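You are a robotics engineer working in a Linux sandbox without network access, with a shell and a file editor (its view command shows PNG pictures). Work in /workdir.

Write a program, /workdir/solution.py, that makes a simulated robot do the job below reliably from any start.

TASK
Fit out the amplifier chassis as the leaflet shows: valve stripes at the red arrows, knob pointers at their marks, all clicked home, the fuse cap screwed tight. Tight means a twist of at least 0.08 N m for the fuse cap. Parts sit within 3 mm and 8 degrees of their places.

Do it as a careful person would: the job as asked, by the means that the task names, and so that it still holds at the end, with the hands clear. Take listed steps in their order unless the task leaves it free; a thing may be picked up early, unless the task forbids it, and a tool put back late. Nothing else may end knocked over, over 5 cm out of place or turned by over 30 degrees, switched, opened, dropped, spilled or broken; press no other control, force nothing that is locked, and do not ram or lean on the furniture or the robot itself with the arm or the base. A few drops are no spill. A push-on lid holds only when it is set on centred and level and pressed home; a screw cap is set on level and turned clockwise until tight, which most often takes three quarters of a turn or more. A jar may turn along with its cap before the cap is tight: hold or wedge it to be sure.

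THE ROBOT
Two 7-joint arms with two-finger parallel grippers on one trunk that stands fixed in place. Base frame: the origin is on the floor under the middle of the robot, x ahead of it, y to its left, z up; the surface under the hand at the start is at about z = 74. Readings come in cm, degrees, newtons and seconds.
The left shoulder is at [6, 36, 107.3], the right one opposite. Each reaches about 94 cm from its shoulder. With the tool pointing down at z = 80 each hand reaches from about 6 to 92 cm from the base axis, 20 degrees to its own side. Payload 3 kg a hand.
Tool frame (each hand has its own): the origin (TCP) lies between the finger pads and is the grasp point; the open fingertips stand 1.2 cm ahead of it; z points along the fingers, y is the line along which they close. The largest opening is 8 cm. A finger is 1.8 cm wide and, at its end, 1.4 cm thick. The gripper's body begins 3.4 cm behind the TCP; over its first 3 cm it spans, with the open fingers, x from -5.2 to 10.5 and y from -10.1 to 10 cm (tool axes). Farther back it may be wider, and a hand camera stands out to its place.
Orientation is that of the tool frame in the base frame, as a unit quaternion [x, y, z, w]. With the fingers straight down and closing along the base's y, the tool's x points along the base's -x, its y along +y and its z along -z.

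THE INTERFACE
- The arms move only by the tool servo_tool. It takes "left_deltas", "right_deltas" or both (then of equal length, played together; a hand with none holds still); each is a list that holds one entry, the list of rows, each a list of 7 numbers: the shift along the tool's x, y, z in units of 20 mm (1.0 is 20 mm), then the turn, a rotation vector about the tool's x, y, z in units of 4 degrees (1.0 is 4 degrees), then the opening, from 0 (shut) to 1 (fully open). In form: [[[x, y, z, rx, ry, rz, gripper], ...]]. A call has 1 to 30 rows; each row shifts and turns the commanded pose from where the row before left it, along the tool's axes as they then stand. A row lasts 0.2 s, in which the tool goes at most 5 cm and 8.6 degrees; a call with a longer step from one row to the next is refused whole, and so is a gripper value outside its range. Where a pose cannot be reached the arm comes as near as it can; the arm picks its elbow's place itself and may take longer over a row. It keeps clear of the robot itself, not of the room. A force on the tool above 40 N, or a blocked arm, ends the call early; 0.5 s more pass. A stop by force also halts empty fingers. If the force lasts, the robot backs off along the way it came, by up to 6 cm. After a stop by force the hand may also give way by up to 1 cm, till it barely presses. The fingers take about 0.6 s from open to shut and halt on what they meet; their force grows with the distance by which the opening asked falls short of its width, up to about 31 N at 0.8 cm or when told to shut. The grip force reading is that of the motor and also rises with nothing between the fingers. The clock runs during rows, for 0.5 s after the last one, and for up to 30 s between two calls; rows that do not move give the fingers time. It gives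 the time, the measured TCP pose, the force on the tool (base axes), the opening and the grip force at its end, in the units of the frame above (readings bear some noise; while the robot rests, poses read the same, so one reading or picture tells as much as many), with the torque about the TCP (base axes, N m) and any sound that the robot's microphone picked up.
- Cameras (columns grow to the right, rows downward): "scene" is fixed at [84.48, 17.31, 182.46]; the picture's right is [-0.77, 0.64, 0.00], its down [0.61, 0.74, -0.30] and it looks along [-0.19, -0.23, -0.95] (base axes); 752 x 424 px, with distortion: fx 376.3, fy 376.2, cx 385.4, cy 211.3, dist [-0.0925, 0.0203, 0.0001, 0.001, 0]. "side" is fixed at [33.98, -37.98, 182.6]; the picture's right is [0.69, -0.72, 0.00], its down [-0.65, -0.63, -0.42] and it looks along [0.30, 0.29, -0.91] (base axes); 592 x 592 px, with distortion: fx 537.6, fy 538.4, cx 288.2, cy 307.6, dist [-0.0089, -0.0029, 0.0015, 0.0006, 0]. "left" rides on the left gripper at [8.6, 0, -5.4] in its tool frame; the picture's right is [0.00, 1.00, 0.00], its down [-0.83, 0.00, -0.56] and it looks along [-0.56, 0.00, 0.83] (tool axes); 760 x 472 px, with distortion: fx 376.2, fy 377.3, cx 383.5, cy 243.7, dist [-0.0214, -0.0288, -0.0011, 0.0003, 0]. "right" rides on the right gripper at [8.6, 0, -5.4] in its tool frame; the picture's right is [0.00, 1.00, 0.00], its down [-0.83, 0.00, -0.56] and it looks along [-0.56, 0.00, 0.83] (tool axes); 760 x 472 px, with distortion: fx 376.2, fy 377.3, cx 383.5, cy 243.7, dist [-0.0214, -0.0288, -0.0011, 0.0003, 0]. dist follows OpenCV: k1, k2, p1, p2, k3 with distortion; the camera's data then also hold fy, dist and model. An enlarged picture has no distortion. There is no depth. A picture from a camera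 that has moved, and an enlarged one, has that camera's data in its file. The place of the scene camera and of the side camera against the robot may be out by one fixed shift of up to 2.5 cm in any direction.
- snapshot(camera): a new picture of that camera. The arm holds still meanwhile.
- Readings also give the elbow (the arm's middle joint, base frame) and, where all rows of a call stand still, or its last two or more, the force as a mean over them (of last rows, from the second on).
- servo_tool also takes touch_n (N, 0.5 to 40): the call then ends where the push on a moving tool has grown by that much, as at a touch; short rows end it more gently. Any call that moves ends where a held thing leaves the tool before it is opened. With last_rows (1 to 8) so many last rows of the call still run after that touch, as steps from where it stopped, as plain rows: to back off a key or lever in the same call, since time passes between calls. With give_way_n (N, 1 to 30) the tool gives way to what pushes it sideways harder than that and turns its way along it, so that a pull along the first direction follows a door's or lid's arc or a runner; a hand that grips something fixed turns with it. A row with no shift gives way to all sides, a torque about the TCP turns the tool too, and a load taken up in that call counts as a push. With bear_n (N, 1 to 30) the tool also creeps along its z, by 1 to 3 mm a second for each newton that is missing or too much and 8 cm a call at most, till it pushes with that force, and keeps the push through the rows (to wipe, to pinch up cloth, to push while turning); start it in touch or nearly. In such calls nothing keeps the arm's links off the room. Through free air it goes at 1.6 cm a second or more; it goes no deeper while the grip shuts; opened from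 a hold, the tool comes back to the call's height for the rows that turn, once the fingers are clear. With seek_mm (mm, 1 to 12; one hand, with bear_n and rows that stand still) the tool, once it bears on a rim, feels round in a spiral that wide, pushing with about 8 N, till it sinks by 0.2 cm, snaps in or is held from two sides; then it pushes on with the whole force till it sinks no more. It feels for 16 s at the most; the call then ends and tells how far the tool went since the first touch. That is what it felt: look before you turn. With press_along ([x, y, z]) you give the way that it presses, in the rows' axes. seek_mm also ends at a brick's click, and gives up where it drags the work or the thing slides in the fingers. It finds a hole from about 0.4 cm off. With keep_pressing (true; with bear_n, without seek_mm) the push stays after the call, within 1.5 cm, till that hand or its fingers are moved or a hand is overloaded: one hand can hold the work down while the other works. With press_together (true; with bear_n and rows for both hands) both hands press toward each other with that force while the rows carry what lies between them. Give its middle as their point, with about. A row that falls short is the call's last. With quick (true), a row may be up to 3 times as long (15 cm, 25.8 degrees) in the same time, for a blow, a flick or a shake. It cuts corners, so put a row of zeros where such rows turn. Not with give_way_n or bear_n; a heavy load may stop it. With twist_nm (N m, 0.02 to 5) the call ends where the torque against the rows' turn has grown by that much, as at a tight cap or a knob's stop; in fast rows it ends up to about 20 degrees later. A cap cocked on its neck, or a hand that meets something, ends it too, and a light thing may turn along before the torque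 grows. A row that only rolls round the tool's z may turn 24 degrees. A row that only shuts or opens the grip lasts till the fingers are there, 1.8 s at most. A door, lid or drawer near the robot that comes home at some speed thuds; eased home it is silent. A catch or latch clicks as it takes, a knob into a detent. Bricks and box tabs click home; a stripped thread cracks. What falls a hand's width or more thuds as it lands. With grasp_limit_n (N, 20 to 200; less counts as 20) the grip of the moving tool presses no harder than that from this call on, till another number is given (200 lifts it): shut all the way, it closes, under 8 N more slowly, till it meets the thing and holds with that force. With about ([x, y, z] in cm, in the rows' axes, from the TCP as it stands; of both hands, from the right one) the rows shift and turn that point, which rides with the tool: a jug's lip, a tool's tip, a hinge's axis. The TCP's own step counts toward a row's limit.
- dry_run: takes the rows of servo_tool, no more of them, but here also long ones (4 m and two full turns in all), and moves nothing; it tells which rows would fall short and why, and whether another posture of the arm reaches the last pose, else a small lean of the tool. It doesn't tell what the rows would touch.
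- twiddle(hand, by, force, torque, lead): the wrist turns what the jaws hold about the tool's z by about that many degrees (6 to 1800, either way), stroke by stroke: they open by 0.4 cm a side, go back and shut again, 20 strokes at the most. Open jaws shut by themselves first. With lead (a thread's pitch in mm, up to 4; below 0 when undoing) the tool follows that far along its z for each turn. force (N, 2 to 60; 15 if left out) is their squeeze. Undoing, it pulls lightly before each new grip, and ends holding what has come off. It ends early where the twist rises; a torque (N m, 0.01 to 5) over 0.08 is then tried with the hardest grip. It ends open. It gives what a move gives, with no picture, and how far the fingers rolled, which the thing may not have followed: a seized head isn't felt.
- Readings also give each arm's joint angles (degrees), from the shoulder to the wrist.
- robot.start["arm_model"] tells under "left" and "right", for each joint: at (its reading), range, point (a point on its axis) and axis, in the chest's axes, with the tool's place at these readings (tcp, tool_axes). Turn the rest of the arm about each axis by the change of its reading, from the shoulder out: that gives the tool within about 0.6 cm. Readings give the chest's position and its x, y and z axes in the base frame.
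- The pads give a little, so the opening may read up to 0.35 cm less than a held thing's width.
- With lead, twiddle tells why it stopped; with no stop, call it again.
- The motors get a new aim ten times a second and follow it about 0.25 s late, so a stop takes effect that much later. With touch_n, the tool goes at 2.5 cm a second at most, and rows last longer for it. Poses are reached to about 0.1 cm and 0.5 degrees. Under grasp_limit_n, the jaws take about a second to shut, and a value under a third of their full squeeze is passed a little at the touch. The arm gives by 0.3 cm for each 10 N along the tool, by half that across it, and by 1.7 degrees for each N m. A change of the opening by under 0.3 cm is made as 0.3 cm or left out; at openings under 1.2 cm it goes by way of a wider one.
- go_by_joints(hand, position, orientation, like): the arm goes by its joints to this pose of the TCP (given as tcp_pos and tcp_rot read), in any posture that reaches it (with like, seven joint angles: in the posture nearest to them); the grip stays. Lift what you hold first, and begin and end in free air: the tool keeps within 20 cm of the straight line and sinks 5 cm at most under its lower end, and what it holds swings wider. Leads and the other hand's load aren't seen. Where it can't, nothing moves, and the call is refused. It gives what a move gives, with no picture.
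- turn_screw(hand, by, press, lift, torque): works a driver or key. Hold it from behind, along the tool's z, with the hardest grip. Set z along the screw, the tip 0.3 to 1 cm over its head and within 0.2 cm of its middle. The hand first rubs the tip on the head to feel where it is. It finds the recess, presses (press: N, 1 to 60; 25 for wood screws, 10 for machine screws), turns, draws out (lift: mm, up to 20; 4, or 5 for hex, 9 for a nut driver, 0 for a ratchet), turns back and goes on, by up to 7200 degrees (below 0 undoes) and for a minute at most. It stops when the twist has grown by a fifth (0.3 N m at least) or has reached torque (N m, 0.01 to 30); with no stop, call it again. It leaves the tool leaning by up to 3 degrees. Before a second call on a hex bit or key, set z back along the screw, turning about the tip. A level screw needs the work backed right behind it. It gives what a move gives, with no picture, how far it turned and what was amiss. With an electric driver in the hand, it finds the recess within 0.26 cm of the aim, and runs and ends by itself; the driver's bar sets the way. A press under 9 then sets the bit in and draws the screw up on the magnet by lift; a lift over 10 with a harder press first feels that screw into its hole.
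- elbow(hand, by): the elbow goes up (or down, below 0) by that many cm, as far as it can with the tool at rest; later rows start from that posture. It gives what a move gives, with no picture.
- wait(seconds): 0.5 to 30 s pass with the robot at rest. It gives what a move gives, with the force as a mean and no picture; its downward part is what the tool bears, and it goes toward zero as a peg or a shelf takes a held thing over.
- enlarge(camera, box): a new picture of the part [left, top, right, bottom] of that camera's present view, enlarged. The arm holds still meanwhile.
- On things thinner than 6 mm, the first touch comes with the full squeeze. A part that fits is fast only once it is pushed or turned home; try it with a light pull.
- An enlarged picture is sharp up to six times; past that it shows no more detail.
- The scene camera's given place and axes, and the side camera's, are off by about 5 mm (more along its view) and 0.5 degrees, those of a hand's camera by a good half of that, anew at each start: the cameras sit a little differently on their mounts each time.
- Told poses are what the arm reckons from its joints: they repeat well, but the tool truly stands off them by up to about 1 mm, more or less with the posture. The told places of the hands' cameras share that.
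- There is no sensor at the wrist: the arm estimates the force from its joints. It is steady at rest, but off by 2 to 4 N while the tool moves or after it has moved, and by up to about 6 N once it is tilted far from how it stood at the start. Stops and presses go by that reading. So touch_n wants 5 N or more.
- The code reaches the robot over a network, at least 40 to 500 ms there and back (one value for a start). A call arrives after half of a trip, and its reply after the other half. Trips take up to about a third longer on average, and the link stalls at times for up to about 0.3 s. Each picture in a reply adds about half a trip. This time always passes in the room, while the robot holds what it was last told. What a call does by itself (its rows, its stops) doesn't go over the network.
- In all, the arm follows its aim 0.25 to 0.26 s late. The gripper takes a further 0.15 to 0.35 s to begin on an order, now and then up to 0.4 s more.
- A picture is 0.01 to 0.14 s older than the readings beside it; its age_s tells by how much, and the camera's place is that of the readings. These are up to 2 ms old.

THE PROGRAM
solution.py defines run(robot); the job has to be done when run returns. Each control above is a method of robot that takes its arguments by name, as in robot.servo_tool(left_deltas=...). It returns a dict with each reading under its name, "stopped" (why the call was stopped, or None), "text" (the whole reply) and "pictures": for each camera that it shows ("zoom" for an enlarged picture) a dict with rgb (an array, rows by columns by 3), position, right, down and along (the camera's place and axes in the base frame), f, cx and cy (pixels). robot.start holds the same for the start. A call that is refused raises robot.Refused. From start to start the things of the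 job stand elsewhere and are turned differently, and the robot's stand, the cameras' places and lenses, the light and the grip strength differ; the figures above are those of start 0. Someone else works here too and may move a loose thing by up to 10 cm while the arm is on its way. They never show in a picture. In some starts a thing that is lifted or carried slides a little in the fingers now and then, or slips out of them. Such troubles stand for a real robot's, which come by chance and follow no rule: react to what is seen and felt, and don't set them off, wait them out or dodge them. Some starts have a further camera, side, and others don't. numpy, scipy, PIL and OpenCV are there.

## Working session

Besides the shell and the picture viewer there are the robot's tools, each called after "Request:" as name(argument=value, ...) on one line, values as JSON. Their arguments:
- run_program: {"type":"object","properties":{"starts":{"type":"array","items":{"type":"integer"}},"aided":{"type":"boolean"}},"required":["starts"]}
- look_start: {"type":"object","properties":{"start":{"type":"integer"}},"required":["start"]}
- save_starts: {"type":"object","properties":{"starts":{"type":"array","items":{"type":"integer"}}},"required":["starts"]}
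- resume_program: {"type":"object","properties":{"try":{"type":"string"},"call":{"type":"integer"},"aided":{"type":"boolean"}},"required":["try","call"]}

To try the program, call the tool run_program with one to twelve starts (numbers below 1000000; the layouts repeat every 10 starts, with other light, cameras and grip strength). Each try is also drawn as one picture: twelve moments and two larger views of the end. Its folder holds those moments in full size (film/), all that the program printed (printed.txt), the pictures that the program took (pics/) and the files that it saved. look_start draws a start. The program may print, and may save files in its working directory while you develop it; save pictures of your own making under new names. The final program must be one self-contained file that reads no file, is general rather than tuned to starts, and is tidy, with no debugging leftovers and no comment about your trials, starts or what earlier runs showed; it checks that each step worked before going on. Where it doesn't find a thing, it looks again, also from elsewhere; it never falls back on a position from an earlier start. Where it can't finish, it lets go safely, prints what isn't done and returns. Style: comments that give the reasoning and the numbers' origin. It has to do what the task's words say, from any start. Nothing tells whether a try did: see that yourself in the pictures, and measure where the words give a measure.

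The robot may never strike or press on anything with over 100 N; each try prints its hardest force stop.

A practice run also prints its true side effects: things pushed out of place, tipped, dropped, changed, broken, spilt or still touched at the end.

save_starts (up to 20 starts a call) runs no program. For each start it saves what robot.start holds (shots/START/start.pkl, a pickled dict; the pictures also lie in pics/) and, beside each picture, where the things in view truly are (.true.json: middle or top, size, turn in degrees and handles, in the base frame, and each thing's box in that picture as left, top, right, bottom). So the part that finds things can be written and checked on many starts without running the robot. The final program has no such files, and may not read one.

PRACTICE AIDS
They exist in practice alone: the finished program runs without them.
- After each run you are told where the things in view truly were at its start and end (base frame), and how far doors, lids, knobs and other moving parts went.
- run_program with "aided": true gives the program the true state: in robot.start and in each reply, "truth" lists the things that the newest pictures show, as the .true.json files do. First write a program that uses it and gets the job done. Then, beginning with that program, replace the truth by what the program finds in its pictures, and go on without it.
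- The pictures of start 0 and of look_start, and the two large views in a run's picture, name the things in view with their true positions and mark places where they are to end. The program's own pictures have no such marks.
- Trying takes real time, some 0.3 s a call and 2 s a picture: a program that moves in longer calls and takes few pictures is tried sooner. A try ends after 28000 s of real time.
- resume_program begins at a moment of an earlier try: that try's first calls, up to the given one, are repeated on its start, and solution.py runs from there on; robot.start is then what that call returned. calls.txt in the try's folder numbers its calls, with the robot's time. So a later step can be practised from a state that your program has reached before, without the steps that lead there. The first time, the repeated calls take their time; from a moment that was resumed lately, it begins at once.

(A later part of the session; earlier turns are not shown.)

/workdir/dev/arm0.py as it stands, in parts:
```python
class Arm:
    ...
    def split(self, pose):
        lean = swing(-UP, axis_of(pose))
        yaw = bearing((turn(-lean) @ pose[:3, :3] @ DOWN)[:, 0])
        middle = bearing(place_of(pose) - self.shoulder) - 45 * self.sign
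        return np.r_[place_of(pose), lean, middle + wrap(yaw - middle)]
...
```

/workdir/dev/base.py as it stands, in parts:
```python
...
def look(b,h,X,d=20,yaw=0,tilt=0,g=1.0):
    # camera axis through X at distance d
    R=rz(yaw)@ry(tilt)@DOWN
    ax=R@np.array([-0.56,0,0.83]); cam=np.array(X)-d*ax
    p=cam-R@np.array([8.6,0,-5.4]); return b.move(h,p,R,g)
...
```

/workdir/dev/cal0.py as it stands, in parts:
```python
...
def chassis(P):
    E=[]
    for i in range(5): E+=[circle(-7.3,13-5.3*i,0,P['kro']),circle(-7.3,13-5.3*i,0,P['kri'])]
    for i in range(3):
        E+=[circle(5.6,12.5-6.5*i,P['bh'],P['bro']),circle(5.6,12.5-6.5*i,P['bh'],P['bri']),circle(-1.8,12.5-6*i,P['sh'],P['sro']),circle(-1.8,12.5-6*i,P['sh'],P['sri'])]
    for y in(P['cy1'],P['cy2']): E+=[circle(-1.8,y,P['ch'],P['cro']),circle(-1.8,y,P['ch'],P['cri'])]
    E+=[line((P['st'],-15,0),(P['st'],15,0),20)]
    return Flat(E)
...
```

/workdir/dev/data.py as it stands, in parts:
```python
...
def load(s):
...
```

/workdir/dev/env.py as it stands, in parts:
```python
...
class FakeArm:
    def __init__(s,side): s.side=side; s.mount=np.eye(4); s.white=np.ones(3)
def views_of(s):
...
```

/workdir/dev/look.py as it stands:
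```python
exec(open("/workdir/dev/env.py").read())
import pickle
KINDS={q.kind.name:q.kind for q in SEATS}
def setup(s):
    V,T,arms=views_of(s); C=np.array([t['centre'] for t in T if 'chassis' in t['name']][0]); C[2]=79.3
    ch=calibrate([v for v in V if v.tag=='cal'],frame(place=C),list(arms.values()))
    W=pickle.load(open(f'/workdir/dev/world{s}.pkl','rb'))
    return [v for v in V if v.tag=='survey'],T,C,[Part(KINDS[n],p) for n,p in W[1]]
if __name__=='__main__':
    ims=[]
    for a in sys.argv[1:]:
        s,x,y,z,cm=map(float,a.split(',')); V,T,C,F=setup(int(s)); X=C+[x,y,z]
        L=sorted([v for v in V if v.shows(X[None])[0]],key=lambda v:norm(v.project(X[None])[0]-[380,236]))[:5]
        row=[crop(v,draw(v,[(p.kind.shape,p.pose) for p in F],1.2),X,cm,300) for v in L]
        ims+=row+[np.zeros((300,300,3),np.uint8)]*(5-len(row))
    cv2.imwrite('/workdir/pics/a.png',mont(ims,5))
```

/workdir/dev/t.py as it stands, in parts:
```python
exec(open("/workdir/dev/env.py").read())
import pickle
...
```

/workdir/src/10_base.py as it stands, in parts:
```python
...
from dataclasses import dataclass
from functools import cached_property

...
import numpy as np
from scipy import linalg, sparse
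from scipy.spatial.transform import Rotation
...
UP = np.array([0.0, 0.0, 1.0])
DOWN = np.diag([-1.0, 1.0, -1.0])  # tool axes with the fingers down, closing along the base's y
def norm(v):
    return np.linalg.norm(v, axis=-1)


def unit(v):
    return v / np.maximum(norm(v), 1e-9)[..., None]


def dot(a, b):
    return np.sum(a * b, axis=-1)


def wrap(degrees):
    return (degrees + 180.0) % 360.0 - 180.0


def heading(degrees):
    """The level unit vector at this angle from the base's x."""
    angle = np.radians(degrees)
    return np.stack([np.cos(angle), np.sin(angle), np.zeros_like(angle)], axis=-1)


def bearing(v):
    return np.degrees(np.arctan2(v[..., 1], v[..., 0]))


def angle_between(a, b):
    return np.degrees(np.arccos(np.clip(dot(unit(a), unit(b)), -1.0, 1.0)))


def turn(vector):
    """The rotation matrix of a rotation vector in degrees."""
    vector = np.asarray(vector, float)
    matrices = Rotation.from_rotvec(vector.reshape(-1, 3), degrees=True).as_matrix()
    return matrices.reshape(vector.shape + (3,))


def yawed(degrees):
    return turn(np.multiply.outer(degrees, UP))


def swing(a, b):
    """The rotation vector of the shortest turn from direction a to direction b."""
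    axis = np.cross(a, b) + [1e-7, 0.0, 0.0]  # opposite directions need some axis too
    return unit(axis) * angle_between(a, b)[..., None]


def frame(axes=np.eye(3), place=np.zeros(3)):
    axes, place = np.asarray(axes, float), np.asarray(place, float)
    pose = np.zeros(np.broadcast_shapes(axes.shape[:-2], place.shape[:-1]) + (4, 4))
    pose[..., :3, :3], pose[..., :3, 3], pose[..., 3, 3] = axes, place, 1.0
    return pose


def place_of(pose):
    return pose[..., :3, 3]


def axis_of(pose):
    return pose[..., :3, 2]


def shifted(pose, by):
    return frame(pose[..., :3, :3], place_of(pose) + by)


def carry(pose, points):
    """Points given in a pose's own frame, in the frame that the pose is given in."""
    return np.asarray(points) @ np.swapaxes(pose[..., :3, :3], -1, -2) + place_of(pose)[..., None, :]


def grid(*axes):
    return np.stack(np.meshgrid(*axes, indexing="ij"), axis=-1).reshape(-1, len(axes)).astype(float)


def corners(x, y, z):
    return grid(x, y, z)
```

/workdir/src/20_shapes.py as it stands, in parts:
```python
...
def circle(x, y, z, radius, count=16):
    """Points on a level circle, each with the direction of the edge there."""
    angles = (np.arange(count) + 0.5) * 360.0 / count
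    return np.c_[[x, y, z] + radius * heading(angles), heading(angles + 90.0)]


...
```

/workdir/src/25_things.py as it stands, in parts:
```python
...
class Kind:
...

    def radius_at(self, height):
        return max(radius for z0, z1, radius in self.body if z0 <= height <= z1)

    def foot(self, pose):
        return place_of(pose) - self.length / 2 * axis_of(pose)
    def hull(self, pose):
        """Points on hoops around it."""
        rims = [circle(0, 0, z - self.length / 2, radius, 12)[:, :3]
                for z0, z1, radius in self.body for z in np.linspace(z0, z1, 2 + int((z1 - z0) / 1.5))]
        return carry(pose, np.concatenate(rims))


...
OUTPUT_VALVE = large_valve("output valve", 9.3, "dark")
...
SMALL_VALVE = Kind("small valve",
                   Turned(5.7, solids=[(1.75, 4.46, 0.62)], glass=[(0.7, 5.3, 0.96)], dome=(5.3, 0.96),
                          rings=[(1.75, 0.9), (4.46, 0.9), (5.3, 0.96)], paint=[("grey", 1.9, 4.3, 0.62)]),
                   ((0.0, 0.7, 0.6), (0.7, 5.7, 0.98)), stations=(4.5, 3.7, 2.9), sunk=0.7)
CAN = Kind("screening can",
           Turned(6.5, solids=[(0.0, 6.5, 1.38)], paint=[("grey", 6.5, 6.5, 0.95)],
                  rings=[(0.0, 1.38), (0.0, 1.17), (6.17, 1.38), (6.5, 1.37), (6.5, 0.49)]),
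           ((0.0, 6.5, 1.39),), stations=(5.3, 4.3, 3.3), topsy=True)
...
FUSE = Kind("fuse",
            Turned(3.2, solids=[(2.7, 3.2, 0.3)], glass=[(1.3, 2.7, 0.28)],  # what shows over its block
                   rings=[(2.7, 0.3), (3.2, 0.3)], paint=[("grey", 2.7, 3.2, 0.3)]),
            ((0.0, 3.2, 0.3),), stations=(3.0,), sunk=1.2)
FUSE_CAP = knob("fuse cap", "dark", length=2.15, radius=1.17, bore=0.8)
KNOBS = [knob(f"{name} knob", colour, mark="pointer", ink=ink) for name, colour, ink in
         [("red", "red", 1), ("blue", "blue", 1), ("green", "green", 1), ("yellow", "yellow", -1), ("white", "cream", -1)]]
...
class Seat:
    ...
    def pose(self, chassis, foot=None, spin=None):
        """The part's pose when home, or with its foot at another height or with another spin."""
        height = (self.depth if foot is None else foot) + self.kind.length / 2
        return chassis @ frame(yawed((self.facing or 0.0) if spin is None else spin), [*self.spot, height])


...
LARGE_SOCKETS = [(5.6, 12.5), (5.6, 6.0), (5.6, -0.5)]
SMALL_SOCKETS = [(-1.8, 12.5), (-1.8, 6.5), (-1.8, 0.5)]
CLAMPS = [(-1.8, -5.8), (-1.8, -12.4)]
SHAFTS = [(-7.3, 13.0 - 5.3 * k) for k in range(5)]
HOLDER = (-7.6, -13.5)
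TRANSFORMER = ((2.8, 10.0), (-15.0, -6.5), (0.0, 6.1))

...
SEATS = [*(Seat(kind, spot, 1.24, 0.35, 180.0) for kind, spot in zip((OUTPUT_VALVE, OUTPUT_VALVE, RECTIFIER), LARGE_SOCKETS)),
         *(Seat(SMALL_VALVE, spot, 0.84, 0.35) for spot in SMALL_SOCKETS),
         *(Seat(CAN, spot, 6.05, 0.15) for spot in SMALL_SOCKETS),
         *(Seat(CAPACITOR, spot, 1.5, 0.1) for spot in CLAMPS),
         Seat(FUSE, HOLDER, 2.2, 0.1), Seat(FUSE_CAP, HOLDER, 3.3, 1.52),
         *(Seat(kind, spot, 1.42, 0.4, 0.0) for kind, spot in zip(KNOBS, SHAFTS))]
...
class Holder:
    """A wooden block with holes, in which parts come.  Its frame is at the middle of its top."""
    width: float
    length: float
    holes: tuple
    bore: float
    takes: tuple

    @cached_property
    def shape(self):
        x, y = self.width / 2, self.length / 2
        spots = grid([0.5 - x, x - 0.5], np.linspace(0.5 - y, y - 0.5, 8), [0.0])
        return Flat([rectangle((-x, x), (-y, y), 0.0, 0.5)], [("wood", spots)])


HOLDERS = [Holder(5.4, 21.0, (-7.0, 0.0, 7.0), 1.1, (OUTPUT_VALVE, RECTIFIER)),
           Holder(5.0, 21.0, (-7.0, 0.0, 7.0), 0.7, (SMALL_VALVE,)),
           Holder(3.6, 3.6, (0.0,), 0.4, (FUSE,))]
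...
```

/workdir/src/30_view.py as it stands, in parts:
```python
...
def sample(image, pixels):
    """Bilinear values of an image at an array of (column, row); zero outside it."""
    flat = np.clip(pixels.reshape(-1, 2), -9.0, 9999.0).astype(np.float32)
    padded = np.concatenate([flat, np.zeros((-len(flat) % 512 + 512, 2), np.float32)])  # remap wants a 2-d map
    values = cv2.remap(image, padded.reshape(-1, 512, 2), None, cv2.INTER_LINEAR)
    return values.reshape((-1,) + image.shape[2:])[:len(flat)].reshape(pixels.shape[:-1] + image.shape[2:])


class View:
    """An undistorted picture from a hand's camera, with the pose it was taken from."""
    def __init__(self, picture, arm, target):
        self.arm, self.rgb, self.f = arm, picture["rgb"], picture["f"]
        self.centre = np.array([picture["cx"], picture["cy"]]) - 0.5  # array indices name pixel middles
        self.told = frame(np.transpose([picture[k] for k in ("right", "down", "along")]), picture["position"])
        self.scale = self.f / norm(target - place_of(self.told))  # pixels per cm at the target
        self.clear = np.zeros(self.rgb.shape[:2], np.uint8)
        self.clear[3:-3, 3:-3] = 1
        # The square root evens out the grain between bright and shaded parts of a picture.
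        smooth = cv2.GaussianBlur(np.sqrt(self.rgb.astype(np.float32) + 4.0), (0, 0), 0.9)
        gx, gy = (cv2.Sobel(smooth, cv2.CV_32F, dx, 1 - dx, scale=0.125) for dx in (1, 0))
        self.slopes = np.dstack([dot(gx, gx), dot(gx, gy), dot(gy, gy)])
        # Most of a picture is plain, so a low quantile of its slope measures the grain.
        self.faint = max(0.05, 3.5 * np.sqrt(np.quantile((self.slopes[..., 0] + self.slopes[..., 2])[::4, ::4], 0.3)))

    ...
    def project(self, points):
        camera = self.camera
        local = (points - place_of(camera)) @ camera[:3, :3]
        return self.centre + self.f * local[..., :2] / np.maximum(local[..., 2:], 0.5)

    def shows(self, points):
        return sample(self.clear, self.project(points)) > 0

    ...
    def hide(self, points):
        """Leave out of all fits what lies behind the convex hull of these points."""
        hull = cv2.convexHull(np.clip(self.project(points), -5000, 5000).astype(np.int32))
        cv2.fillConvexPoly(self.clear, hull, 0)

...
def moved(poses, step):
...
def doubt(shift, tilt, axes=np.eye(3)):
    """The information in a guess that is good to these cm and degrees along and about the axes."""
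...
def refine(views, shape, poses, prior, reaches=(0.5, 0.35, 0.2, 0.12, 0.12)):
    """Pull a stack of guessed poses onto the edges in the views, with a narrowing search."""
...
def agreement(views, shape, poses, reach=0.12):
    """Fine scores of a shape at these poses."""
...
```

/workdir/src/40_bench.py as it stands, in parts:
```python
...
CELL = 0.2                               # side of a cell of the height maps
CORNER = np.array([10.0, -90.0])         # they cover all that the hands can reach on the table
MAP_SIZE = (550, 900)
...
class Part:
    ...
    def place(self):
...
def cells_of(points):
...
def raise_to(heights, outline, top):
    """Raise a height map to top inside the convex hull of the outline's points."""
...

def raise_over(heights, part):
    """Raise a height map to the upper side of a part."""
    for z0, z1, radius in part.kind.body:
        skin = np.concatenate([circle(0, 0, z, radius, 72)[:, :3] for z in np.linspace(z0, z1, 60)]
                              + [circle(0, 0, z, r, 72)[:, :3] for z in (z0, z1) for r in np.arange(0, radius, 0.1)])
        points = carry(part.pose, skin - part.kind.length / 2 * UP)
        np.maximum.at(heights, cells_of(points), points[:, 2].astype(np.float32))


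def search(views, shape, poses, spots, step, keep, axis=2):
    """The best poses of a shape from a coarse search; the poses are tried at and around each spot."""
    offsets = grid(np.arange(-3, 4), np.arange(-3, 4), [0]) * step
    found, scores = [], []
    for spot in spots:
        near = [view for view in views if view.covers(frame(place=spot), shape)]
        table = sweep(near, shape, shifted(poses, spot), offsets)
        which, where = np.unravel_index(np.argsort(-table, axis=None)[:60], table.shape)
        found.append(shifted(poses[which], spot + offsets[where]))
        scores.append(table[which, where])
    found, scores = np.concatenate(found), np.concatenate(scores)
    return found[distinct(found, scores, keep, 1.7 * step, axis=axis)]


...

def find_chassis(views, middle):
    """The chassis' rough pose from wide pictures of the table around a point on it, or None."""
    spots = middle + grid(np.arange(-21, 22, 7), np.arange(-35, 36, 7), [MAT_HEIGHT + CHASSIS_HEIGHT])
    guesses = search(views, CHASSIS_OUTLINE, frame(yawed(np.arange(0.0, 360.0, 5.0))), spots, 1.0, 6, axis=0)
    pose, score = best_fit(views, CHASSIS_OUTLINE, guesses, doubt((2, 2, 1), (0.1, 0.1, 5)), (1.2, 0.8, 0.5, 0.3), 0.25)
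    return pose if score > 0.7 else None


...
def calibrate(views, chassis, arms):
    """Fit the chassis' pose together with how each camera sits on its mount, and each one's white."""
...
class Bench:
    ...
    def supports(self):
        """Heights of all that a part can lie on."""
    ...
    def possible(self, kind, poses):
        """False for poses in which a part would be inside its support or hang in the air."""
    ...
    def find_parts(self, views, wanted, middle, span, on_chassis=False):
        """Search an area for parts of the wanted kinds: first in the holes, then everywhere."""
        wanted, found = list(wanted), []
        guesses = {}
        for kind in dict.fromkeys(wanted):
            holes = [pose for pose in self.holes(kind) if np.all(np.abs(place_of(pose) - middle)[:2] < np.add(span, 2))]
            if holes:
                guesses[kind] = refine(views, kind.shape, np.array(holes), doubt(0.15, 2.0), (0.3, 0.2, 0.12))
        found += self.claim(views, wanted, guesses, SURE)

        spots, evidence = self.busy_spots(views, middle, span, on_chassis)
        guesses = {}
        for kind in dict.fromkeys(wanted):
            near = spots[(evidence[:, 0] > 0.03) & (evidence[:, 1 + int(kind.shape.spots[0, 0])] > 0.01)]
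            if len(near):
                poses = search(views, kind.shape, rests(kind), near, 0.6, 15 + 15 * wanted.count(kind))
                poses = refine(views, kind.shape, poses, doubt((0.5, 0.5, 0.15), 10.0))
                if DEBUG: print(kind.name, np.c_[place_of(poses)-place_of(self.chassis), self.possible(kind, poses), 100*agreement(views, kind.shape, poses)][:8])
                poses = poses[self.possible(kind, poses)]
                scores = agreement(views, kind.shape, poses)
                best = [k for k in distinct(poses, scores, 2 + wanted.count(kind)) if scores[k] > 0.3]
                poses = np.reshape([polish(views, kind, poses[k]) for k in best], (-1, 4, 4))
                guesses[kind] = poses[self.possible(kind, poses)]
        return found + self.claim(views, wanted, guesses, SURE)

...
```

```bash
cd /workdir; python3 - <<'E'
p='src/40_bench.py'; s=open(p).read()
s=s.replace("                if DEBUG: print(kind.name, np.c_[place_of(poses)-place_of(self.chassis), self.possible(kind, poses), 100*agreement(views, kind.shape, poses)][:8])\n","")
s=s.replace('''def search(views, shape, poses, spots, step, keep, axis=2):
    """The best poses of a shape from a coarse search; the poses are tried at and around each spot."""''','''def search(views, shape, poses, spots, step, keep, axis=2, floor=None):
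    """The best poses of a shape from a coarse search; the poses are tried at and around each spot.

    With a height map as floor, places under it are left out.
    """''')
s=s.replace('''        which, where =''','''        if floor is not None:
            table *= spot[2] + poses[:, 2, 3:] > floor[cells_of(spot + offsets)]
        which, where =''')
s=s.replace("0.6, 15 + 15 * wanted.count(kind))","0.6, 15 + 15 * wanted.count(kind), floor=floor)")
s=s.replace('''        guesses = {}
        for kind in dict.fromkeys(wanted):
            near =''','''        guesses, floor = {}, np.maximum(self.supports(), self.fixed)
        for kind in dict.fromkeys(wanted):
            near =''')
s=s.replace('''def find_chassis''','''def read_mark(views, kind, pose):
    """The pose spun so that its x points at the stripe or pointer, or None if that doesn't show."""
    angles = np.arange(0.0, 360.0, 2.0)
    if kind.mark == "pointer":  # (height, radius, share of the axis in the face's normal) of hoops that cross the mark
        hoops, aside = [(kind.length, radius, 1.0) for radius in (0.5, 0.65, 0.8, 0.92)], 0.24
    else:
        hoops, aside = [(z, 1.6, 0.0) for z in (1.6, 1.95, 2.3, 2.65, 2.95)], 0.4
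    total, count = np.zeros((2, len(angles)))
    for view in views:
        own = refine([view], kind.shape, pose[None], doubt(0.1, 0.5, pose[:3, :3]), (0.25, 0.15, 0.1))[0]
        # A white mark is bright in all three colours, a black one dark in all.
        ink = np.log(view.rgb.min(2) + np.float32(20)) if kind.ink > 0 else -np.log(view.rgb.max(2) + np.float32(20))
        for z, radius, share in hoops:
            points = carry(own, radius * heading(angles) + (z - kind.length / 2) * UP)
            normals = (share * UP + (1 - share) * heading(angles)) @ own[:3, :3].T
            weight = np.clip(5 * dot(normals, unit(place_of(view.camera) - points)) - 0.5, 0.0, 1.0) * view.shows(points)
            values, step = sample(ink, view.project(points)), int(np.degrees(aside / radius) / 2)
            total += weight * np.minimum(values - np.maximum(np.roll(values, step), np.roll(values, -step)), 0.8).clip(-0.1)
            count += weight
    ridge = ndimage.gaussian_filter1d(total / (count + 1.5), 2.0, mode="wrap")
    if DEBUG: print('ridge', ridge.max().round(2), ridge[np.abs(wrap(angles - angles[ridge.argmax()])) > 25].max().round(2), end=' ')
    if ridge.max() < 0.2:
        return None
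    peak = np.maximum(ridge - 0.4 * ridge.max(), 0.0) * (np.abs(wrap(angles - angles[ridge.argmax()])) < 20)
    return pose @ frame(yawed(bearing(peak @ heading(angles))))


def find_chassis''',1)
open(p,'w').write(s)
E
sed -i 's/^from scipy import linalg, sparse/from scipy import linalg, ndimage, sparse/' src/10_base.py
cat > dev/t2.py <<'E'
exec(open("/workdir/dev/look.py").read().rsplit("if __name__",1)[0])
DEBUG=1
for s in (0,1,2,3,4,5,6,7,8,9,14):
    V,T,C,F=setup(s)
    for p in F:
        if not p.kind.mark or p.tilt>40: continue
        t=min(T,key=lambda t:norm(p.place-t['centre'])); L=[v for v in V if v.shows(p.place[None])[0]]
        if s>2 and p.kind.mark=='pointer' and p.kind.ink>0: continue
        print(p.kind.name[:3],end=' ')
        q=read_mark(L,p.kind,p.pose)
        print('NONE' if q is None else round(float(wrap(bearing(q[:3,0])-t['yaw']-(90 if p.kind.mark=='pointer' else -90))),1) if t['name'][:3]==p.kind.name[:3] and norm(p.place-t['centre'])<1 else '-',end=' | ')
    print()
E
python3 dev/t2.py | sed 's/ridge //g'
```

```text
rec 0.58 0.0 -0.4 | out 0.54 0.0 -0.1 | yel 0.67 -0.0 - | whi 0.63 -0.0 - | blu 0.44 -0.0 0.7 | red 0.67 -0.01 -1.6 | gre 0.58 -0.0 -1.2 | 
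rec 0.6 0.0 -0.3 | out 0.57 0.0 0.2 | yel 0.65 0.0 - | red 0.65 -0.0 0.6 | whi 0.68 0.0 - | gre 0.34 -0.0 4.0 | blu 0.57 -0.0 -0.0 | 
rec 0.64 0.0 -0.6 | out 0.57 0.0 0.2 | gre 0.67 -0.0 -2.4 | whi 0.66 0.0 - | yel 0.69 0.0 - | blu 0.6 0.0 -1.7 | 
rec 0.59 0.0 -0.4 | out 0.54 0.0 0.0 | yel 0.66 -0.0 - | whi 0.65 -0.0 - | 
rec 0.62 0.0 -0.4 | out 0.63 0.0 0.2 | out 0.59 0.02 0.1 | whi 0.7 -0.0 - | yel 0.68 -0.0 - | 
rec 0.62 0.0 -0.1 | out 0.57 0.0 0.1 | yel 0.65 -0.0 - | whi 0.68 -0.0 - | 
rec 0.6 0.0 0.1 | out 0.57 0.0 0.3 | yel 0.67 -0.0 - | whi 0.64 0.0 - | 
rec 0.6 0.0 -0.3 | out 0.57 0.0 0.3 | out 0.58 0.0 0.3 | yel 0.65 -0.0 - | whi 0.7 -0.0 - | 
rec 0.63 0.0 -0.4 | out 0.58 0.0 -0.1 | out 0.6 0.0 0.1 | yel 0.67 -0.0 - | whi 0.68 -0.0 - | 
rec 0.6 0.0 -0.1 | out 0.56 0.0 0.2 | out 0.55 0.0 0.1 | whi 0.69 -0.0 - | yel 0.68 0.0 - | 
out 0.55 0.0 0.1 | out 0.57 0.0 0.0 | rec 0.6 0.0 -0.4 | yel 0.63 -0.0 - | whi 0.68 -0.0 - | 
```

```bash
cd /workdir; sed -i "/if DEBUG: print('ridge'/d" src/40_bench.py
cat > src/50_arm.py <<'E'


# ---------------------------------------------------------------------------------------------
# An arm with its hand and camera
# ---------------------------------------------------------------------------------------------

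class Mishap(Exception):
    """A step didn't work out; the bench has to be looked at again."""


def finger_points():
    """The skin of the finger on the +y side, from its pad; it thickens towards the hand."""
    points = []
    for z in (1.2, 0.7, 0.1, -0.6, -1.4, -2.3, -3.2):
        thick = np.interp(z, [-2.3, 1.2], [2.6, 1.4])
        points += [grid([-0.95, 0.95], [0.0, thick / 2, thick], [z]), grid([-0.32, 0.32], [0.0, thick], [z])]
    return np.concatenate(points)


def body_points():
    """The skin of the gripper's body, the box on its back, the camera with its bracket and the wrist."""
    across = np.linspace(-10.1, 10.1, 17)
    points = [grid([-2.1, -0.7, 0.7, 2.1], across, [-3.4]), grid([-5.2, -3.8], [-1.7, 0.0, 1.7], [-4.9, -6.6, -8.3])]
    points += [grid([-half, half], across, [z]) for z, half in ((-4.8, 2.3), (-6.3, 2.5), (-8.0, 2.8), (-10.0, 3.2))]
    points += [grid([x], [-2.2, -0.7, 0.7, 2.2], [z]) for x, z in
               ((4.5, -8.6), (6.0, -7.8), (7.6, -6.6), (8.6, -5.6), (9.7, -5.2), (10.6, -6.2), (11.3, -7.3), (9.5, -9.0))]
    return np.concatenate(points + [circle(0, 0, z, 4.7, 14)[:, :3] for z in (-11.0, -13.5, -16.0)])


FINGER, BODY = finger_points(), body_points()
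BOWL = np.concatenate([circle(0, 0, -np.cos(a), np.sin(a), n)[:, :3] for a, n in ((0.0, 1), (0.6, 7), (1.2, 11))])


def fingers(openings):
    """The skins of both fingers in the tool's frame, for one opening or for each of several."""
    one = FINGER + np.multiply.outer(openings, [0.0, 0.5, 0.0])[..., None, :]
    return np.concatenate([one, one * [1, -1, 1]], axis=-2)


class Arm:
    def __init__(self, robot, side):
        self.robot, self.side, self.reply = robot, side, robot.start
        self.sign = 1.0 if side == "left" else -1.0
        self.shoulder = np.add(robot.start["chest position"], robot.start["arm_model"][side]["point"][0])
        camera = robot.start["pictures"][side]
        told = frame(np.transpose([camera[k] for k in ("right", "down", "along")]), camera["position"])
        self.lens = np.linalg.inv(self.tool) @ told
        self.f, self.centre = camera["f"], np.array([camera["cx"], camera["cy"]])
        self.size = np.array(camera["rgb"].shape[1::-1])
        self.mount, self.white = np.eye(4), np.ones(3)  # the camera's errors; calibrate() sets them
        self.aperture = 8.0                             # the opening asked
        self.load, self.hold = None, None               # the part in the fingers, and its pose in the tool's frame
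        self.home = frame(DOWN, self.shoulder + [32.0, 12.0 * self.sign, 0.0])  # clear of the other arm's work

    @property
    def tool(self):
        return frame(Rotation.from_quat(self.reply[self.side + "_tcp_rot"]).as_matrix(), self.reply[self.side + "_tcp_pos"])

    @property
    def opening(self):
        return self.reply[self.side + "_opening"]

    def heard(self, sound):
        return any(sound in line for line in self.reply["text"].splitlines() if "heard" in line)

    # ---- what it can reach

    def posture(self, poses):
        """The strain (infinite out of reach) and the skin of the wrist for these poses of the tool.

        The lengths and ranges are those of robot.start["arm_model"]: upper arm 32.66, forearm 39.28
        with a kink of 12.1 degrees, and the last joint's axis 8.8 from the wrist, 20.7 behind the
        TCP.  The elbow is taken to stand upright over the line from shoulder to wrist.
        """
        along, x = axis_of(poses), poses[..., :3, 0]
        flange = place_of(poses) - 20.7 * along
        forearm = unit(flange - self.shoulder)
        for _ in range(8):
            back = unit(dot(forearm, along)[..., None] * along - forearm)
            wrist = flange + 8.8 * back
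            reach, out = norm(wrist - self.shoulder), unit((wrist - self.shoulder) * [1, 1, 0])
            bend = np.arccos(np.clip((reach ** 2 + 39.28 ** 2 - 32.66 ** 2) / (2 * reach * 39.28), -1, 1))
            pitch = (np.arccos((wrist - self.shoulder)[..., 2] / reach) + bend + np.radians(12.1))[..., None]
            forearm = np.sin(pitch) * out + np.cos(pitch) * UP
        left = np.cross(along, back)
        roll, flex = angle_between(left, np.cross(UP, out)), angle_between(forearm, along)
        twist = wrap(self.sign * np.degrees(np.arctan2(-dot(np.cross(back, x), along), dot(back, x))) + 45.0)
        # Each of these runs from 0, where it is easy, to 1 at a limit that leaves some room to spare.
        strains = np.stack([(reach - 66.0) / 4.7, (32.0 - reach) / 8.0, (roll - 50.0) / 50.0, (35.0 - flex) / 20.0,
                            (flex - 130.0) / 30.0, (np.abs(twist) - 110.0) / 40.0,
                            (-self.sign * poses[..., 1, 3] - 8.0) / 16.0]).clip(0.0)
        strain = np.where(strains.max(0) < 1.0, np.square(strains).sum(0), np.inf)
        joints = np.stack([wrist, wrist + 8.0 * left, wrist + 7.0 * left - 11.0 * forearm, flange], axis=-2)
        return strain, (joints[..., None, :] + 5.8 * BOWL).reshape(joints.shape[:-2] + (-1, 3))

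    def between(self, start, goal, stride):
        """Poses from one to another, turning the way round that the last joint's range allows."""
        ends = []
        for pose in (start, goal):
            lean = swing(-UP, axis_of(pose))
            yaw = bearing((turn(-lean) @ pose[:3, :3] @ DOWN)[:, 0])
            middle = bearing(place_of(pose) - self.shoulder) - 45.0 * self.sign
            ends.append(np.r_[place_of(pose), lean, middle + wrap(yaw - middle)])
        way = ends[1] - ends[0]
        degrees = min(8.0, 3.0 * stride)  # a row may turn by 8.6 degrees
        steps = np.linspace(*ends, int(max(norm(way[:3]) / stride, (norm(way[3:6]) + abs(way[6])) / degrees)) + 2)
        return frame(turn(steps[:, 3:6]) @ yawed(steps[:, 6]) @ DOWN, steps[:, :3])

    # ---- moving

    def follow(self, poses, **how):
        """Go through these poses from the first one on.  Tells why the arm stopped early, if it did."""
        steps = np.linalg.inv(poses[:-1]) @ poses[1:]
        rows = np.c_[place_of(steps) / 2.0, Rotation.from_matrix(steps[:, :3, :3]).as_rotvec(degrees=True) / 4.0,
                     np.full(len(steps), self.aperture / 8.0)]
        for first in range(0, len(rows), 30):
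            self.reply = self.robot.servo_tool(**{self.side + "_deltas": [rows[first:first + 30].tolist()]}, **how)
            LOG(self, how)
            if self.load and self.opening < min(self.load.kind.radius, 0.5):
                raise Mishap(f"the {self.load.kind.name} slipped out of the fingers")
            if self.reply["stopped"]:
                break
        return self.reply["stopped"]

    def glide(self, goal, stride=3.0, **how):
        return self.follow(self.between(self.tool, goal, stride), **how)

    def stand(self, rows, **how):
        return self.follow(np.array([self.tool] * (rows + 1)), **how)

    def grip(self, aperture):
        self.aperture = aperture
        self.stand(1)

    def release(self, aperture):
        self.load = None
        self.grip(aperture)

    # ---- looking

    def viewpoints(self, target, azimuth, slant, distance):
        """Poses of the tool from which the camera looks at a point along these headings and slants."""
        axes = yawed(azimuth) @ turn(np.outer(20.0 - slant, [0, 1, 0])) @ DOWN  # 20 degrees in, the fingers are out of the way
        ray = heading(azimuth) * np.sin(np.radians(slant))[:, None] - np.outer(np.cos(np.radians(slant)), UP)
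        return frame(axes, target - distance[:, None] * ray - axes @ place_of(self.lens))

    def picture(self, target, width):
        """An enlarged picture that is about that many cm wide at a point."""
        x, y, depth = carry(np.linalg.inv(self.tool @ self.lens), [target])[0]
        half = self.size / 2 * np.clip(width * self.f / depth / self.size[0], 1 / 6, 1)
        middle = np.clip(self.centre + self.f * np.array([x, y]) / depth, half, self.size - half)
        reply = self.robot.enlarge(camera=self.side, box=[int(v) for v in np.r_[middle - half, middle + half]])
        view = View(reply["pictures"]["zoom"], self, target)
        for finger in np.split(fingers(self.opening + 0.1), 2):
            view.hide(carry(view.tool, finger * [1.15, 1.0, 1.0] + 0.1 * UP))
        return view
E
python3 - <<'E'
p='/workdir/src/30_view.py'; s=open(p).read()
s=s.replace('self.arm, self.rgb, self.f = arm, picture["rgb"], picture["f"]','self.arm, self.tool, self.rgb, self.f = arm, arm.tool, picture["rgb"], picture["f"]')
open(p,'w').write(s)
p='/workdir/dev/env.py'; s=open(p).read()
s=s.replace("s.white=np.ones(3)","s.white=np.ones(3); s.tool=None")
open(p,'w').write(s)
E
cat > src/60_plan.py <<'E'


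# ---------------------------------------------------------------------------------------------
# Planning.  The hand comes to each part and leaves it straight up and down, so a height map of
# the bench tells which poses are free.
# ---------------------------------------------------------------------------------------------

SPINS = np.arange(0.0, 360.0, 10.0)
MARGINS = (0.12, 0.5, 0.9, 1.4, 2.0)                # room kept around things, from tight to ample
CRAMP = np.array([np.inf, 6.0, 2.5, 1.0, 0.0])      # the cost of having none, the least, ... of that room
DETOUR = 8.0                                        # the cost of putting a part down on the way


@dataclass
class Grasps:
    """All the ways to take a kind of part."""
    poses: np.ndarray        # of the tool in the part's frame, by spin about its axis and by grasp
    widths: np.ndarray
    openings: np.ndarray     # of the fingers as they come and go
    costs: np.ndarray


@lru_cache(maxsize=None)
def grasps_of(kind):
    """The fingers close across the part, pitched from its top (0) to its foot (180), or on its ends."""
    found = []
    pitches = np.r_[np.arange(0.0, 61.0, 7.5), np.arange(75.0, 166.0, 15.0)]
    line_of_touch = np.arange(kind.body[-1][0], kind.length - 0.5 * bool(kind.shape.dome), 0.05)
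    for pitch, station in itertools.product(np.r_[pitches, -pitches[1:], 180.0], kind.stations):
        if abs(pitch) > 90.0 and kind.topsy:
            station = kind.length - station
        axes, radius = turn([0.0, pitch, 0.0]) @ DOWN, kind.body[-1][2]
        cos, sin = np.abs(heading(pitch)[:2])
        # The bite is how far the axis passes ahead of the TCP.  For a lying part it follows from
        # how far the pad's leading corner (0.95 aside, 1.2 ahead) may dig past the axis.
        digs = np.array([radius - 0.2, 0.3] + [0.08] * (abs(pitch) == 90.0) if sin > 0.4 else [])
        for bite in np.unique(np.r_[0.0, 0.5, 1.2 - (digs - 0.95 * cos) / max(sin, 0.4)].clip(0.0).round(2)):
            tcp = station * UP - bite * axes[:, 2]
            x, _, z = ((np.outer(line_of_touch, UP) - tcp) @ axes).T
            touch = 0.05 * np.sum((np.abs(x) < 0.95) & (z > -0.7) & (z < 1.2))
            dig = (1.2 - bite) * sin + 0.95 * cos
            if touch >= min(0.7, 1.2 * radius):
                cost = 2.5 * max(1.9 - touch, 0.0) + 12.0 * max(0.6 - dig, 0.0) + 0.4 * bite
                found.append((frame(axes, tcp - kind.length / 2 * UP), 2 * radius, cost))
    if 3.0 < kind.length < 7.0 and kind.radius > 0.5:
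        for side, bite in itertools.product((90.0, -90.0), (0.0, 0.3, 0.55)):
            axes = turn([0.0, 90.0, 0.0]) @ DOWN @ yawed(side)
            found.append((frame(axes, -bite * axes[:, 2]), kind.length, 4.0 + bite))
    poses, widths, costs = (np.array(column * 2) for column in zip(*found))
    snug = np.arange(len(poses)) >= len(found)  # each grasp with 1 cm to spare on each side, and with 0.4
    return Grasps(frame(yawed(SPINS))[:, None] @ poses, widths, np.minimum(widths + np.where(snug, 0.8, 2.0), 8.0), costs + 1.5 * snug)


class Room:
    """The free space over the bench, with one part left out: the one that is to be moved."""

    def __init__(self, bench, *without):
        self.bench, self.heights = bench, np.maximum(bench.fixed, bench.supports())
        top = bench.chassis[2, 3]
        raise_to(self.heights, carry(bench.chassis, corners(*TRANSFORMER)), top + TRANSFORMER[2][1])
        for spots, radius, height in FITTINGS:
            for spot in spots:
                raise_to(self.heights, carry(bench.chassis, circle(*spot, 0.0, radius)[:, :3]), top + height)
        for part in bench.parts:
            if part not in without:
                raise_over(self.heights, part.kind, part.pose)
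        things = (self.heights > bench.ground + 0.05).astype(np.float32)
        discs = [cv2.getStructuringElement(cv2.MORPH_ELLIPSE, (2 * round(margin / CELL) + 1,) * 2) for margin in MARGINS]
        self.grown = np.dstack([cv2.dilate(self.heights + 0.4 * margin * things, disc) + 0.12 for margin, disc in zip(MARGINS, discs)])

    def cramp(self, points, rank, itself):
        """How many of the margins each set of points keeps; the body's rank is one above the fingers'."""
        cells, z = cells_of(points), points[..., 2] - 0.4 * rank
        kept = np.sum(np.all(self.grown[..., rank:rank + 4][cells] < z[..., None], axis=-2), axis=-1)
        return kept * np.all(itself[cells] < z, axis=-1)

    def costs(self, arms, tools, openings, kind=None, pose=None):
        """For each arm the cost of each pose of the tool, around a part of some kind at some pose."""
        itself = np.zeros(MAP_SIZE, np.float32)
        if kind:
            raise_over(itself, kind, pose)
        shape, openings = tools.shape[:-2], np.broadcast_to(openings, tools.shape[:-2]).ravel()
        tools = tools.reshape(-1, 4, 4).astype(np.float32)
        lean, roll = angle_between(axis_of(tools), -UP), np.abs(angle_between(tools[:, :3, 1], UP) - 90.0)
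        live = np.flatnonzero((lean < 61.0) & (roll < 31.0))
        kept = self.cramp(carry(tools[live], fingers(openings[live]).astype(np.float32)), 0, itself)
        live, kept = live[kept > 0], kept[kept > 0]
        kept = np.minimum(kept, self.cramp(carry(tools[live], BODY.astype(np.float32)), 1, itself))
        live, kept = live[kept > 0], kept[kept > 0]
        costs = np.full((len(arms), len(tools)), np.inf)
        for row, arm in zip(costs, arms) if len(live) else ():
            strain, wrist = arm.posture(tools[live])
            strain = np.maximum(strain, arm.posture(shifted(tools[live], 7.0 * UP))[0])
            row[live] = CRAMP[np.minimum(kept, self.cramp(wrist, 1, itself))] + 3.0 * strain + (lean[live] / 30.0) ** 2 + (roll[live] / 10.0) ** 2
        return costs.reshape((len(arms),) + shape)

    def table(self, arms, kind, pose):
        """The costs by arm, spin and grasp for taking a part at a pose, or for leaving it there."""
        grasps = grasps_of(kind)
        return self.costs(arms, pose @ grasps.poses, grasps.openings, kind, pose) + grasps.costs / 2

    def shortfall(self, arm, tools, load=True):
        """By how much each pose of the tool lies too low for a passage with what the hand holds."""
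        points = np.r_[fingers(arm.opening), fingers(max(arm.aperture, arm.opening)), BODY]
        if arm.load and load:
            points = np.r_[points, arm.load.kind.hull(arm.hold)]
        points = np.concatenate([carry(tools, points), arm.posture(tools)[1]], axis=-2)
        return (self.grown[..., -1][cells_of(points)] + 1.0 - points[..., 2]).max(-1)

    def route(self, arm, goal):
        """Straight up, across as low as is safe (a part that slips then falls least), and straight down."""
        direct = arm.between(arm.tool, goal, 1.0)
        needed = direct[:, 2, 3] + self.shortfall(arm, direct).clip(0.0)
        needed = ndimage.maximum_filter1d(needed, 7)  # the arm lags and so cuts corners
        ridge = np.minimum(np.maximum.accumulate(needed), np.maximum.accumulate(needed[::-1])[::-1])
        ridge = np.max(ridge[:, None] - 0.7 * np.abs(np.subtract.outer(*[np.arange(len(ridge))] * 2)), axis=0)
        across = shifted(direct, np.outer(ridge - direct[:, 2, 3], UP))
        across = across[np.unique(np.r_[0:len(across):2, len(across) - 1])]
        return np.concatenate([arm.between(direct[0], across[0], 2.0), across, arm.between(across[-1], goal, 2.0)])

    def open_spots(self, anchors):
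        """Near each anchor the most open place on the bare, level table or mat."""
        bench = self.bench
        free = CELL * cv2.distanceTransform(((self.heights <= bench.ground) & bench.bare).astype(np.uint8), cv2.DIST_L2, 3)
        level = cv2.morphologyEx(bench.ground, cv2.MORPH_GRADIENT, np.ones((25, 25))) == 0
        cells = np.argwhere(level & (free > 4.0))
        spots = np.c_[CORNER + CELL * cells, bench.ground[tuple(cells.T)]]
        merit, chosen = np.minimum(free[tuple(cells.T)], 11.0), []
        for anchor in anchors if len(spots) else ():
            chosen.append(spots[np.argmax(merit - 0.35 * norm((spots - anchor)[:, :2]))])
            merit = merit - 20.0 * (norm(spots - chosen[-1]) < 5.0)
        return chosen


@dataclass
class Move:
    """An arm takes a part with the tool at one pose and lets go of it with the tool at another."""
    cost: float
    arm: Arm
    start: np.ndarray
    end: np.ndarray
    width: float
    opening: float
    seat: Seat = None        # None where the part is only put down


class Planner:
    """Finds the next move that brings a part nearer to its seat."""

    def __init__(self, bench, arms, part, seat, *ignored):
        self.arms, self.part, self.kind, self.seat = arms, part, part.kind, seat
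        self.room, self.grasps = Room(bench, part, *ignored), grasps_of(part.kind)
        self.pose = part.pose
        if part.tilt > 45.0:  # spin its frame so that some grasps come from straight above
            self.pose = part.pose @ frame(yawed(bearing(part.pose[2, :3])))
        self.keyed = bool(self.kind.mark) and part.marked and part.tilt <= 45.0
        self.taking = self.room.table(arms, self.kind, self.pose)

    @cached_property
    def seating(self):
        costs = self.room.table(self.arms, self.kind, self.seat.pose(self.room.bench.chassis))
        lean = angle_between(axis_of(self.grasps.poses[0]), -UP)
        if self.kind is FUSE_CAP:  # it is screwed on about the tool's own axis, to and fro by 50 degrees
            return ndimage.maximum_filter1d(np.where(lean < 1.0, costs, np.inf), 11, axis=1, mode="wrap")
        return costs + (lean / 12.0) ** 2

    @cached_property
    def spots(self):
        middle = np.mean([arm.shoulder for arm in self.arms], axis=0) + [46.0, 0.0, 0.0]
        anchors = [self.part.place, place_of(self.seat.pose(self.room.bench.chassis)), middle, middle + [0, 20, 0], middle - [0, 20, 0]]
        return self.room.open_spots(anchors)

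    @cached_property
    def stands(self):
        """The part upright on each open spot, with the costs there.  The fuse is too slim to stand."""
        poses = [frame(place=spot + self.kind.length / 2 * UP) for spot in self.spots if self.kind is not FUSE]
        return [(pose, self.room.table(self.arms, self.kind, pose)) for pose in poses]

    def move(self, pose, leaving, later, seat=None):
        """The best move to a pose.  later: the cost of the rest, for each spin that the part may get there."""
        spins = range(len(SPINS)) if np.ndim(later) else [0]
        totals = np.array([self.taking + np.roll(leaving, -k, axis=1) + np.ravel(later)[k] for k in spins], np.float32)
        k, arm, spin, grasp = np.unravel_index(totals.argmin(), totals.shape)
        start, end = self.pose @ self.grasps.poses[spin, grasp], pose @ self.grasps.poses[(spin + k) % len(SPINS), grasp]
        return Move(totals.min() + 0.04 * norm(place_of(end) - place_of(start)), self.arms[arm], start, end,
                    self.grasps.widths[grasp], self.grasps.openings[grasp], seat)

    def home(self):
        """Straight to the seat.  A part that lies or leans is not known well enough for that."""
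        if self.part.tilt > 6.0 and self.kind is not FUSE or self.kind.mark and not self.keyed:
            return []
        return [self.move(self.seat.pose(self.room.bench.chassis), self.seating, 0.0 if self.keyed else np.zeros(len(SPINS)), self.seat)]

    def upright(self):
        """To stand on an open spot from which either arm can take it to the seat."""
        moves = []
        for pose, costs in self.stands:
            later = np.array([np.min(np.roll(costs, -k, axis=1) + self.seating) for k in range(len(SPINS))])
            later = later if self.keyed else np.full(len(SPINS), later.min())
            moves.append(self.move(pose, costs, DETOUR + later + 0.04 * norm(place_of(pose) - place_of(self.seat.pose(self.room.bench.chassis)))))
        return moves

    def lying(self):
        """To lie on an open spot, turned so that it can be stood up from there."""
        onward = np.min([costs.min(1) for _, costs in self.stands] or [self.seating.min(1)], axis=0)
        moves = []
        for spot, along in itertools.product(self.spots[::2], heading(np.arange(0.0, 360.0, 60.0))):
            pose = frame(np.transpose([UP, np.cross(along, UP), along]), spot + self.kind.radius * UP)
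            costs = self.room.table(self.arms, self.kind, pose)
            moves.append(self.move(pose, costs, np.full(len(SPINS), 2 * DETOUR + 5.0 + np.min(costs.min(1) + onward))))
        return moves

    def best(self, *stages):
        """The cheapest move, or None.  Detours are only worked out where they may pay."""
        moves = []
        for rank, stage in enumerate(stages or (self.home, self.upright, self.lying)):
            if np.isfinite(self.taking.min()) and all(move.cost > rank * DETOUR + self.taking.min() + 4.0 for move in moves):
                moves += [move for move in stage() if np.isfinite(move.cost)]
        return min(moves, key=lambda move: move.cost, default=None)
E
python3 - <<'E'
p='/workdir/src/40_bench.py'; s=open(p).read()
i=s.index('def raise_over'); j=s.index('def search')
s=s[:i]+'''def raise_over(heights, kind, pose):
    """Raise a height map to the upper side of a part."""
    points = carry(pose, kind.skin)
    np.maximum.at(heights, cells_of(points), points[:, 2].astype(np.float32))


'''+s[j:]
open(p,'w').write(s)
p='/workdir/src/25_things.py'; s=open(p).read()
s=s.replace('''    def radius_at(self, height):
        return max(radius for z0, z1, radius in self.body if z0 <= height <= z1)

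''','''    @cached_property
    def skin(self):
        """Points all over its hull, closer together than the cells of a height map."""
        hoops = [(z, radius) for z0, z1, radius in self.body for z in np.linspace(z0, z1, 2 + int((z1 - z0) / 0.12))]
        hoops += [(z, r) for z0, z1, radius in self.body for z in (z0, z1) for r in np.arange(0.0, radius, 0.12)]
        return np.concatenate([circle(0, 0, z - self.length / 2, radius, 80)[:, :3] for z, radius in hoops])

''')
s=s.replace('''TRANSFORMER = (''','''FITTINGS = [(LARGE_SOCKETS, 1.75, 1.25), (SMALL_SOCKETS, 1.15, 0.85), (CLAMPS, 2.15, 1.5), (SHAFTS, 0.5, 1.45),
            ([HOLDER], 0.8, 2.2)]  # with their radii and heights
TRANSFORMER = (''')
open(p,'w').write(s)
p='/workdir/src/10_base.py'; s=open(p).read()
s=s.replace("import cached_property","import cached_property, lru_cache")
open(p,'w').write(s)
E
cat > dev/plan_t.py <<'E'
exec(open("/workdir/dev/env.py").read())
import pickle
np.set_printoptions(precision=1,suppress=True,linewidth=200)
KINDS={q.kind.name:q.kind for q in SEATS}
class R: start=pickle.load(open(sorted(glob.glob('/workdir/shots/*/start.pkl'))[0],'rb'))
def world(s):
    ch,F,ground,fixed,bare,H,leaf=pickle.load(open(f'/workdir/dev/world{s}.pkl','rb'))
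    B=Bench(ch); B.ground,B.fixed,B.bare,B.leaflet=ground,fixed,bare,leaf; B.holders=[(HOLDERS[i],p) for i,p in H]
    B.parts=[Part(KINDS[n],p) for n,p in F]; return B
def simulate(B,rng,verbose=True):
    arms=[Arm(R,'left'),Arm(R,'right')]; out=[]
    for p in B.parts:
        p.pose=p.pose@frame(yawed(rng.uniform(0,360))); p.marked=p.tilt<45
    for seat in SEATS:
        line=seat.kind.name[:8]+':'
        for hop in range(5):
            P=min((Planner(B,arms,p,seat) for p in B.parts if p.kind is seat.kind and not p.seat),key=lambda P:P.taking.min()+DETOUR*(P.part.tilt>6))
            m=P.best()
            if m is None: line+=f' FAIL {P.part.place-place_of(B.chassis)} tilt {P.part.tilt:.0f} take {P.taking.min():.1f} seat {P.seating.min():.1f}'; P.part.pose=seat.pose(B.chassis); P.part.seat=seat; break
            p=P.part; lean=lambda T:angle_between(axis_of(T),-UP)
            p.pose=m.end@np.linalg.inv(m.start)@p.pose; p.marked=p.tilt<45
            line+=f' {m.arm.side[0]}{lean(m.start):.0f}/{lean(m.end):.0f}'+('E' if m.width>4 else '')+('s' if m.opening-m.width<0.9 else '')+f'({m.cost:.0f})'+('_' if p.tilt>45 else '')
            if m.seat: p.seat=seat; p.pose=seat.pose(B.chassis); break
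        out.append(line)
    return out
if __name__=='__main__':
  for s in map(int,sys.argv[1:]):
    t0=time.time(); B=world(s); have=[p.kind for p in B.parts]
    if len(have)<18: print('start',s,'incomplete'); continue
    print('start',s,' | '.join(simulate(B,np.random.default_rng(s))),round(time.time()-t0),flush=True)
E
python3 -c "
exec(open('/workdir/dev/env.py').read())
for k in (OUTPUT_VALVE,SMALL_VALVE,CAN,FUSE,KNOBS[0]): print(k.name,grasps_of(k).poses.shape)"
export OMP_NUM_THREADS=1 OPENBLAS_NUM_THREADS=1; (python3 dev/t.py 1 8 > /tmp/a.txt 2>&1 &  python3 dev/plan_t.py 0 > /tmp/b.txt 2>&1; wait); cat /tmp/a.txt /tmp/b.txt | sed 's/array//g' | grep -v '^$'
```

```text
start 1 13 45 17 3
   fuse cap          0.87 [-19.  -43.7  -4.1] 90 -177
   small valve       0.66 [-3.5 19.9 -3.2] 105 168 small valve 118 [ 0.2  0.1 -0.7]
   missing ['screening can'] rest {}
start 8 11 33 17 3
   white knob        0.97 [-17.   25.8  -4.1] 24 -178
   missing ['screening can'] rest {}
Traceback (most recent call last):
  File "/workdir/dev/plan_t.py", line 30, in <module>
    print('start',s,' | '.join(simulate(B,np.random.default_rng(s))),round(time.time()-t0),flush=True)
                               ~~~~~~~~^^^^^^^^^^^^^^^^^^^^^^^^^^^^
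  File "/workdir/dev/plan_t.py", line 17, in simulate
    P=min((Planner(B,arms,p,seat) for p in B.parts if p.kind is seat.kind and not p.seat),key=lambda P:P.taking.min()+DETOUR*(P.part.tilt>6))
  File "/workdir/dev/plan_t.py", line 17, in <genexpr>
    P=min((Planner(B,arms,p,seat) for p in B.parts if p.kind is seat.kind and not p.seat),key=lambda P:P.taking.min()+DETOUR*(P.part.tilt>6))
           ~~~~~~~^^^^^^^^^^^^^^^
  File "/workdir/src/60_plan.py", line 152, in __init__
    self.room, self.grasps = Room(bench, part, *ignored), grasps_of(part.kind)
                                                          ~~~~~~~~~^^^^^^^^^^^
  File "/workdir/src/60_plan.py", line 36, in grasps_of
    digs = np.([radius - 0.2, 0.3] + [0.08] * (abs(pitch) == 90.0) if sin > 0.4 else [])
                                          ~~~~~~~^~~~~~~~~~~~~~~~~~~~~~
TypeError: can't multiply sequence by non-int of type 'numpy.bool'Traceback (most recent call last):
  File "<string>", line 3, in <module>
    for k in (OUTPUT_VALVE,SMALL_VALVE,CAN,FUSE,KNOBS[0]): print(k.name,grasps_of(k).poses.shape)
                                                                        ~~~~~~~~~^^^
  File "/workdir/src/60_plan.py", line 36, in grasps_of
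    digs = np.array([radius - 0.2, 0.3] + [0.08] * (abs(pitch) == 90.0) if sin > 0.4 else [])
                                          ~~~~~~~^~~~~~~~~~~~~~~~~~~~~~
TypeError: can't multiply sequence by non-int of type 'numpy.bool'
```

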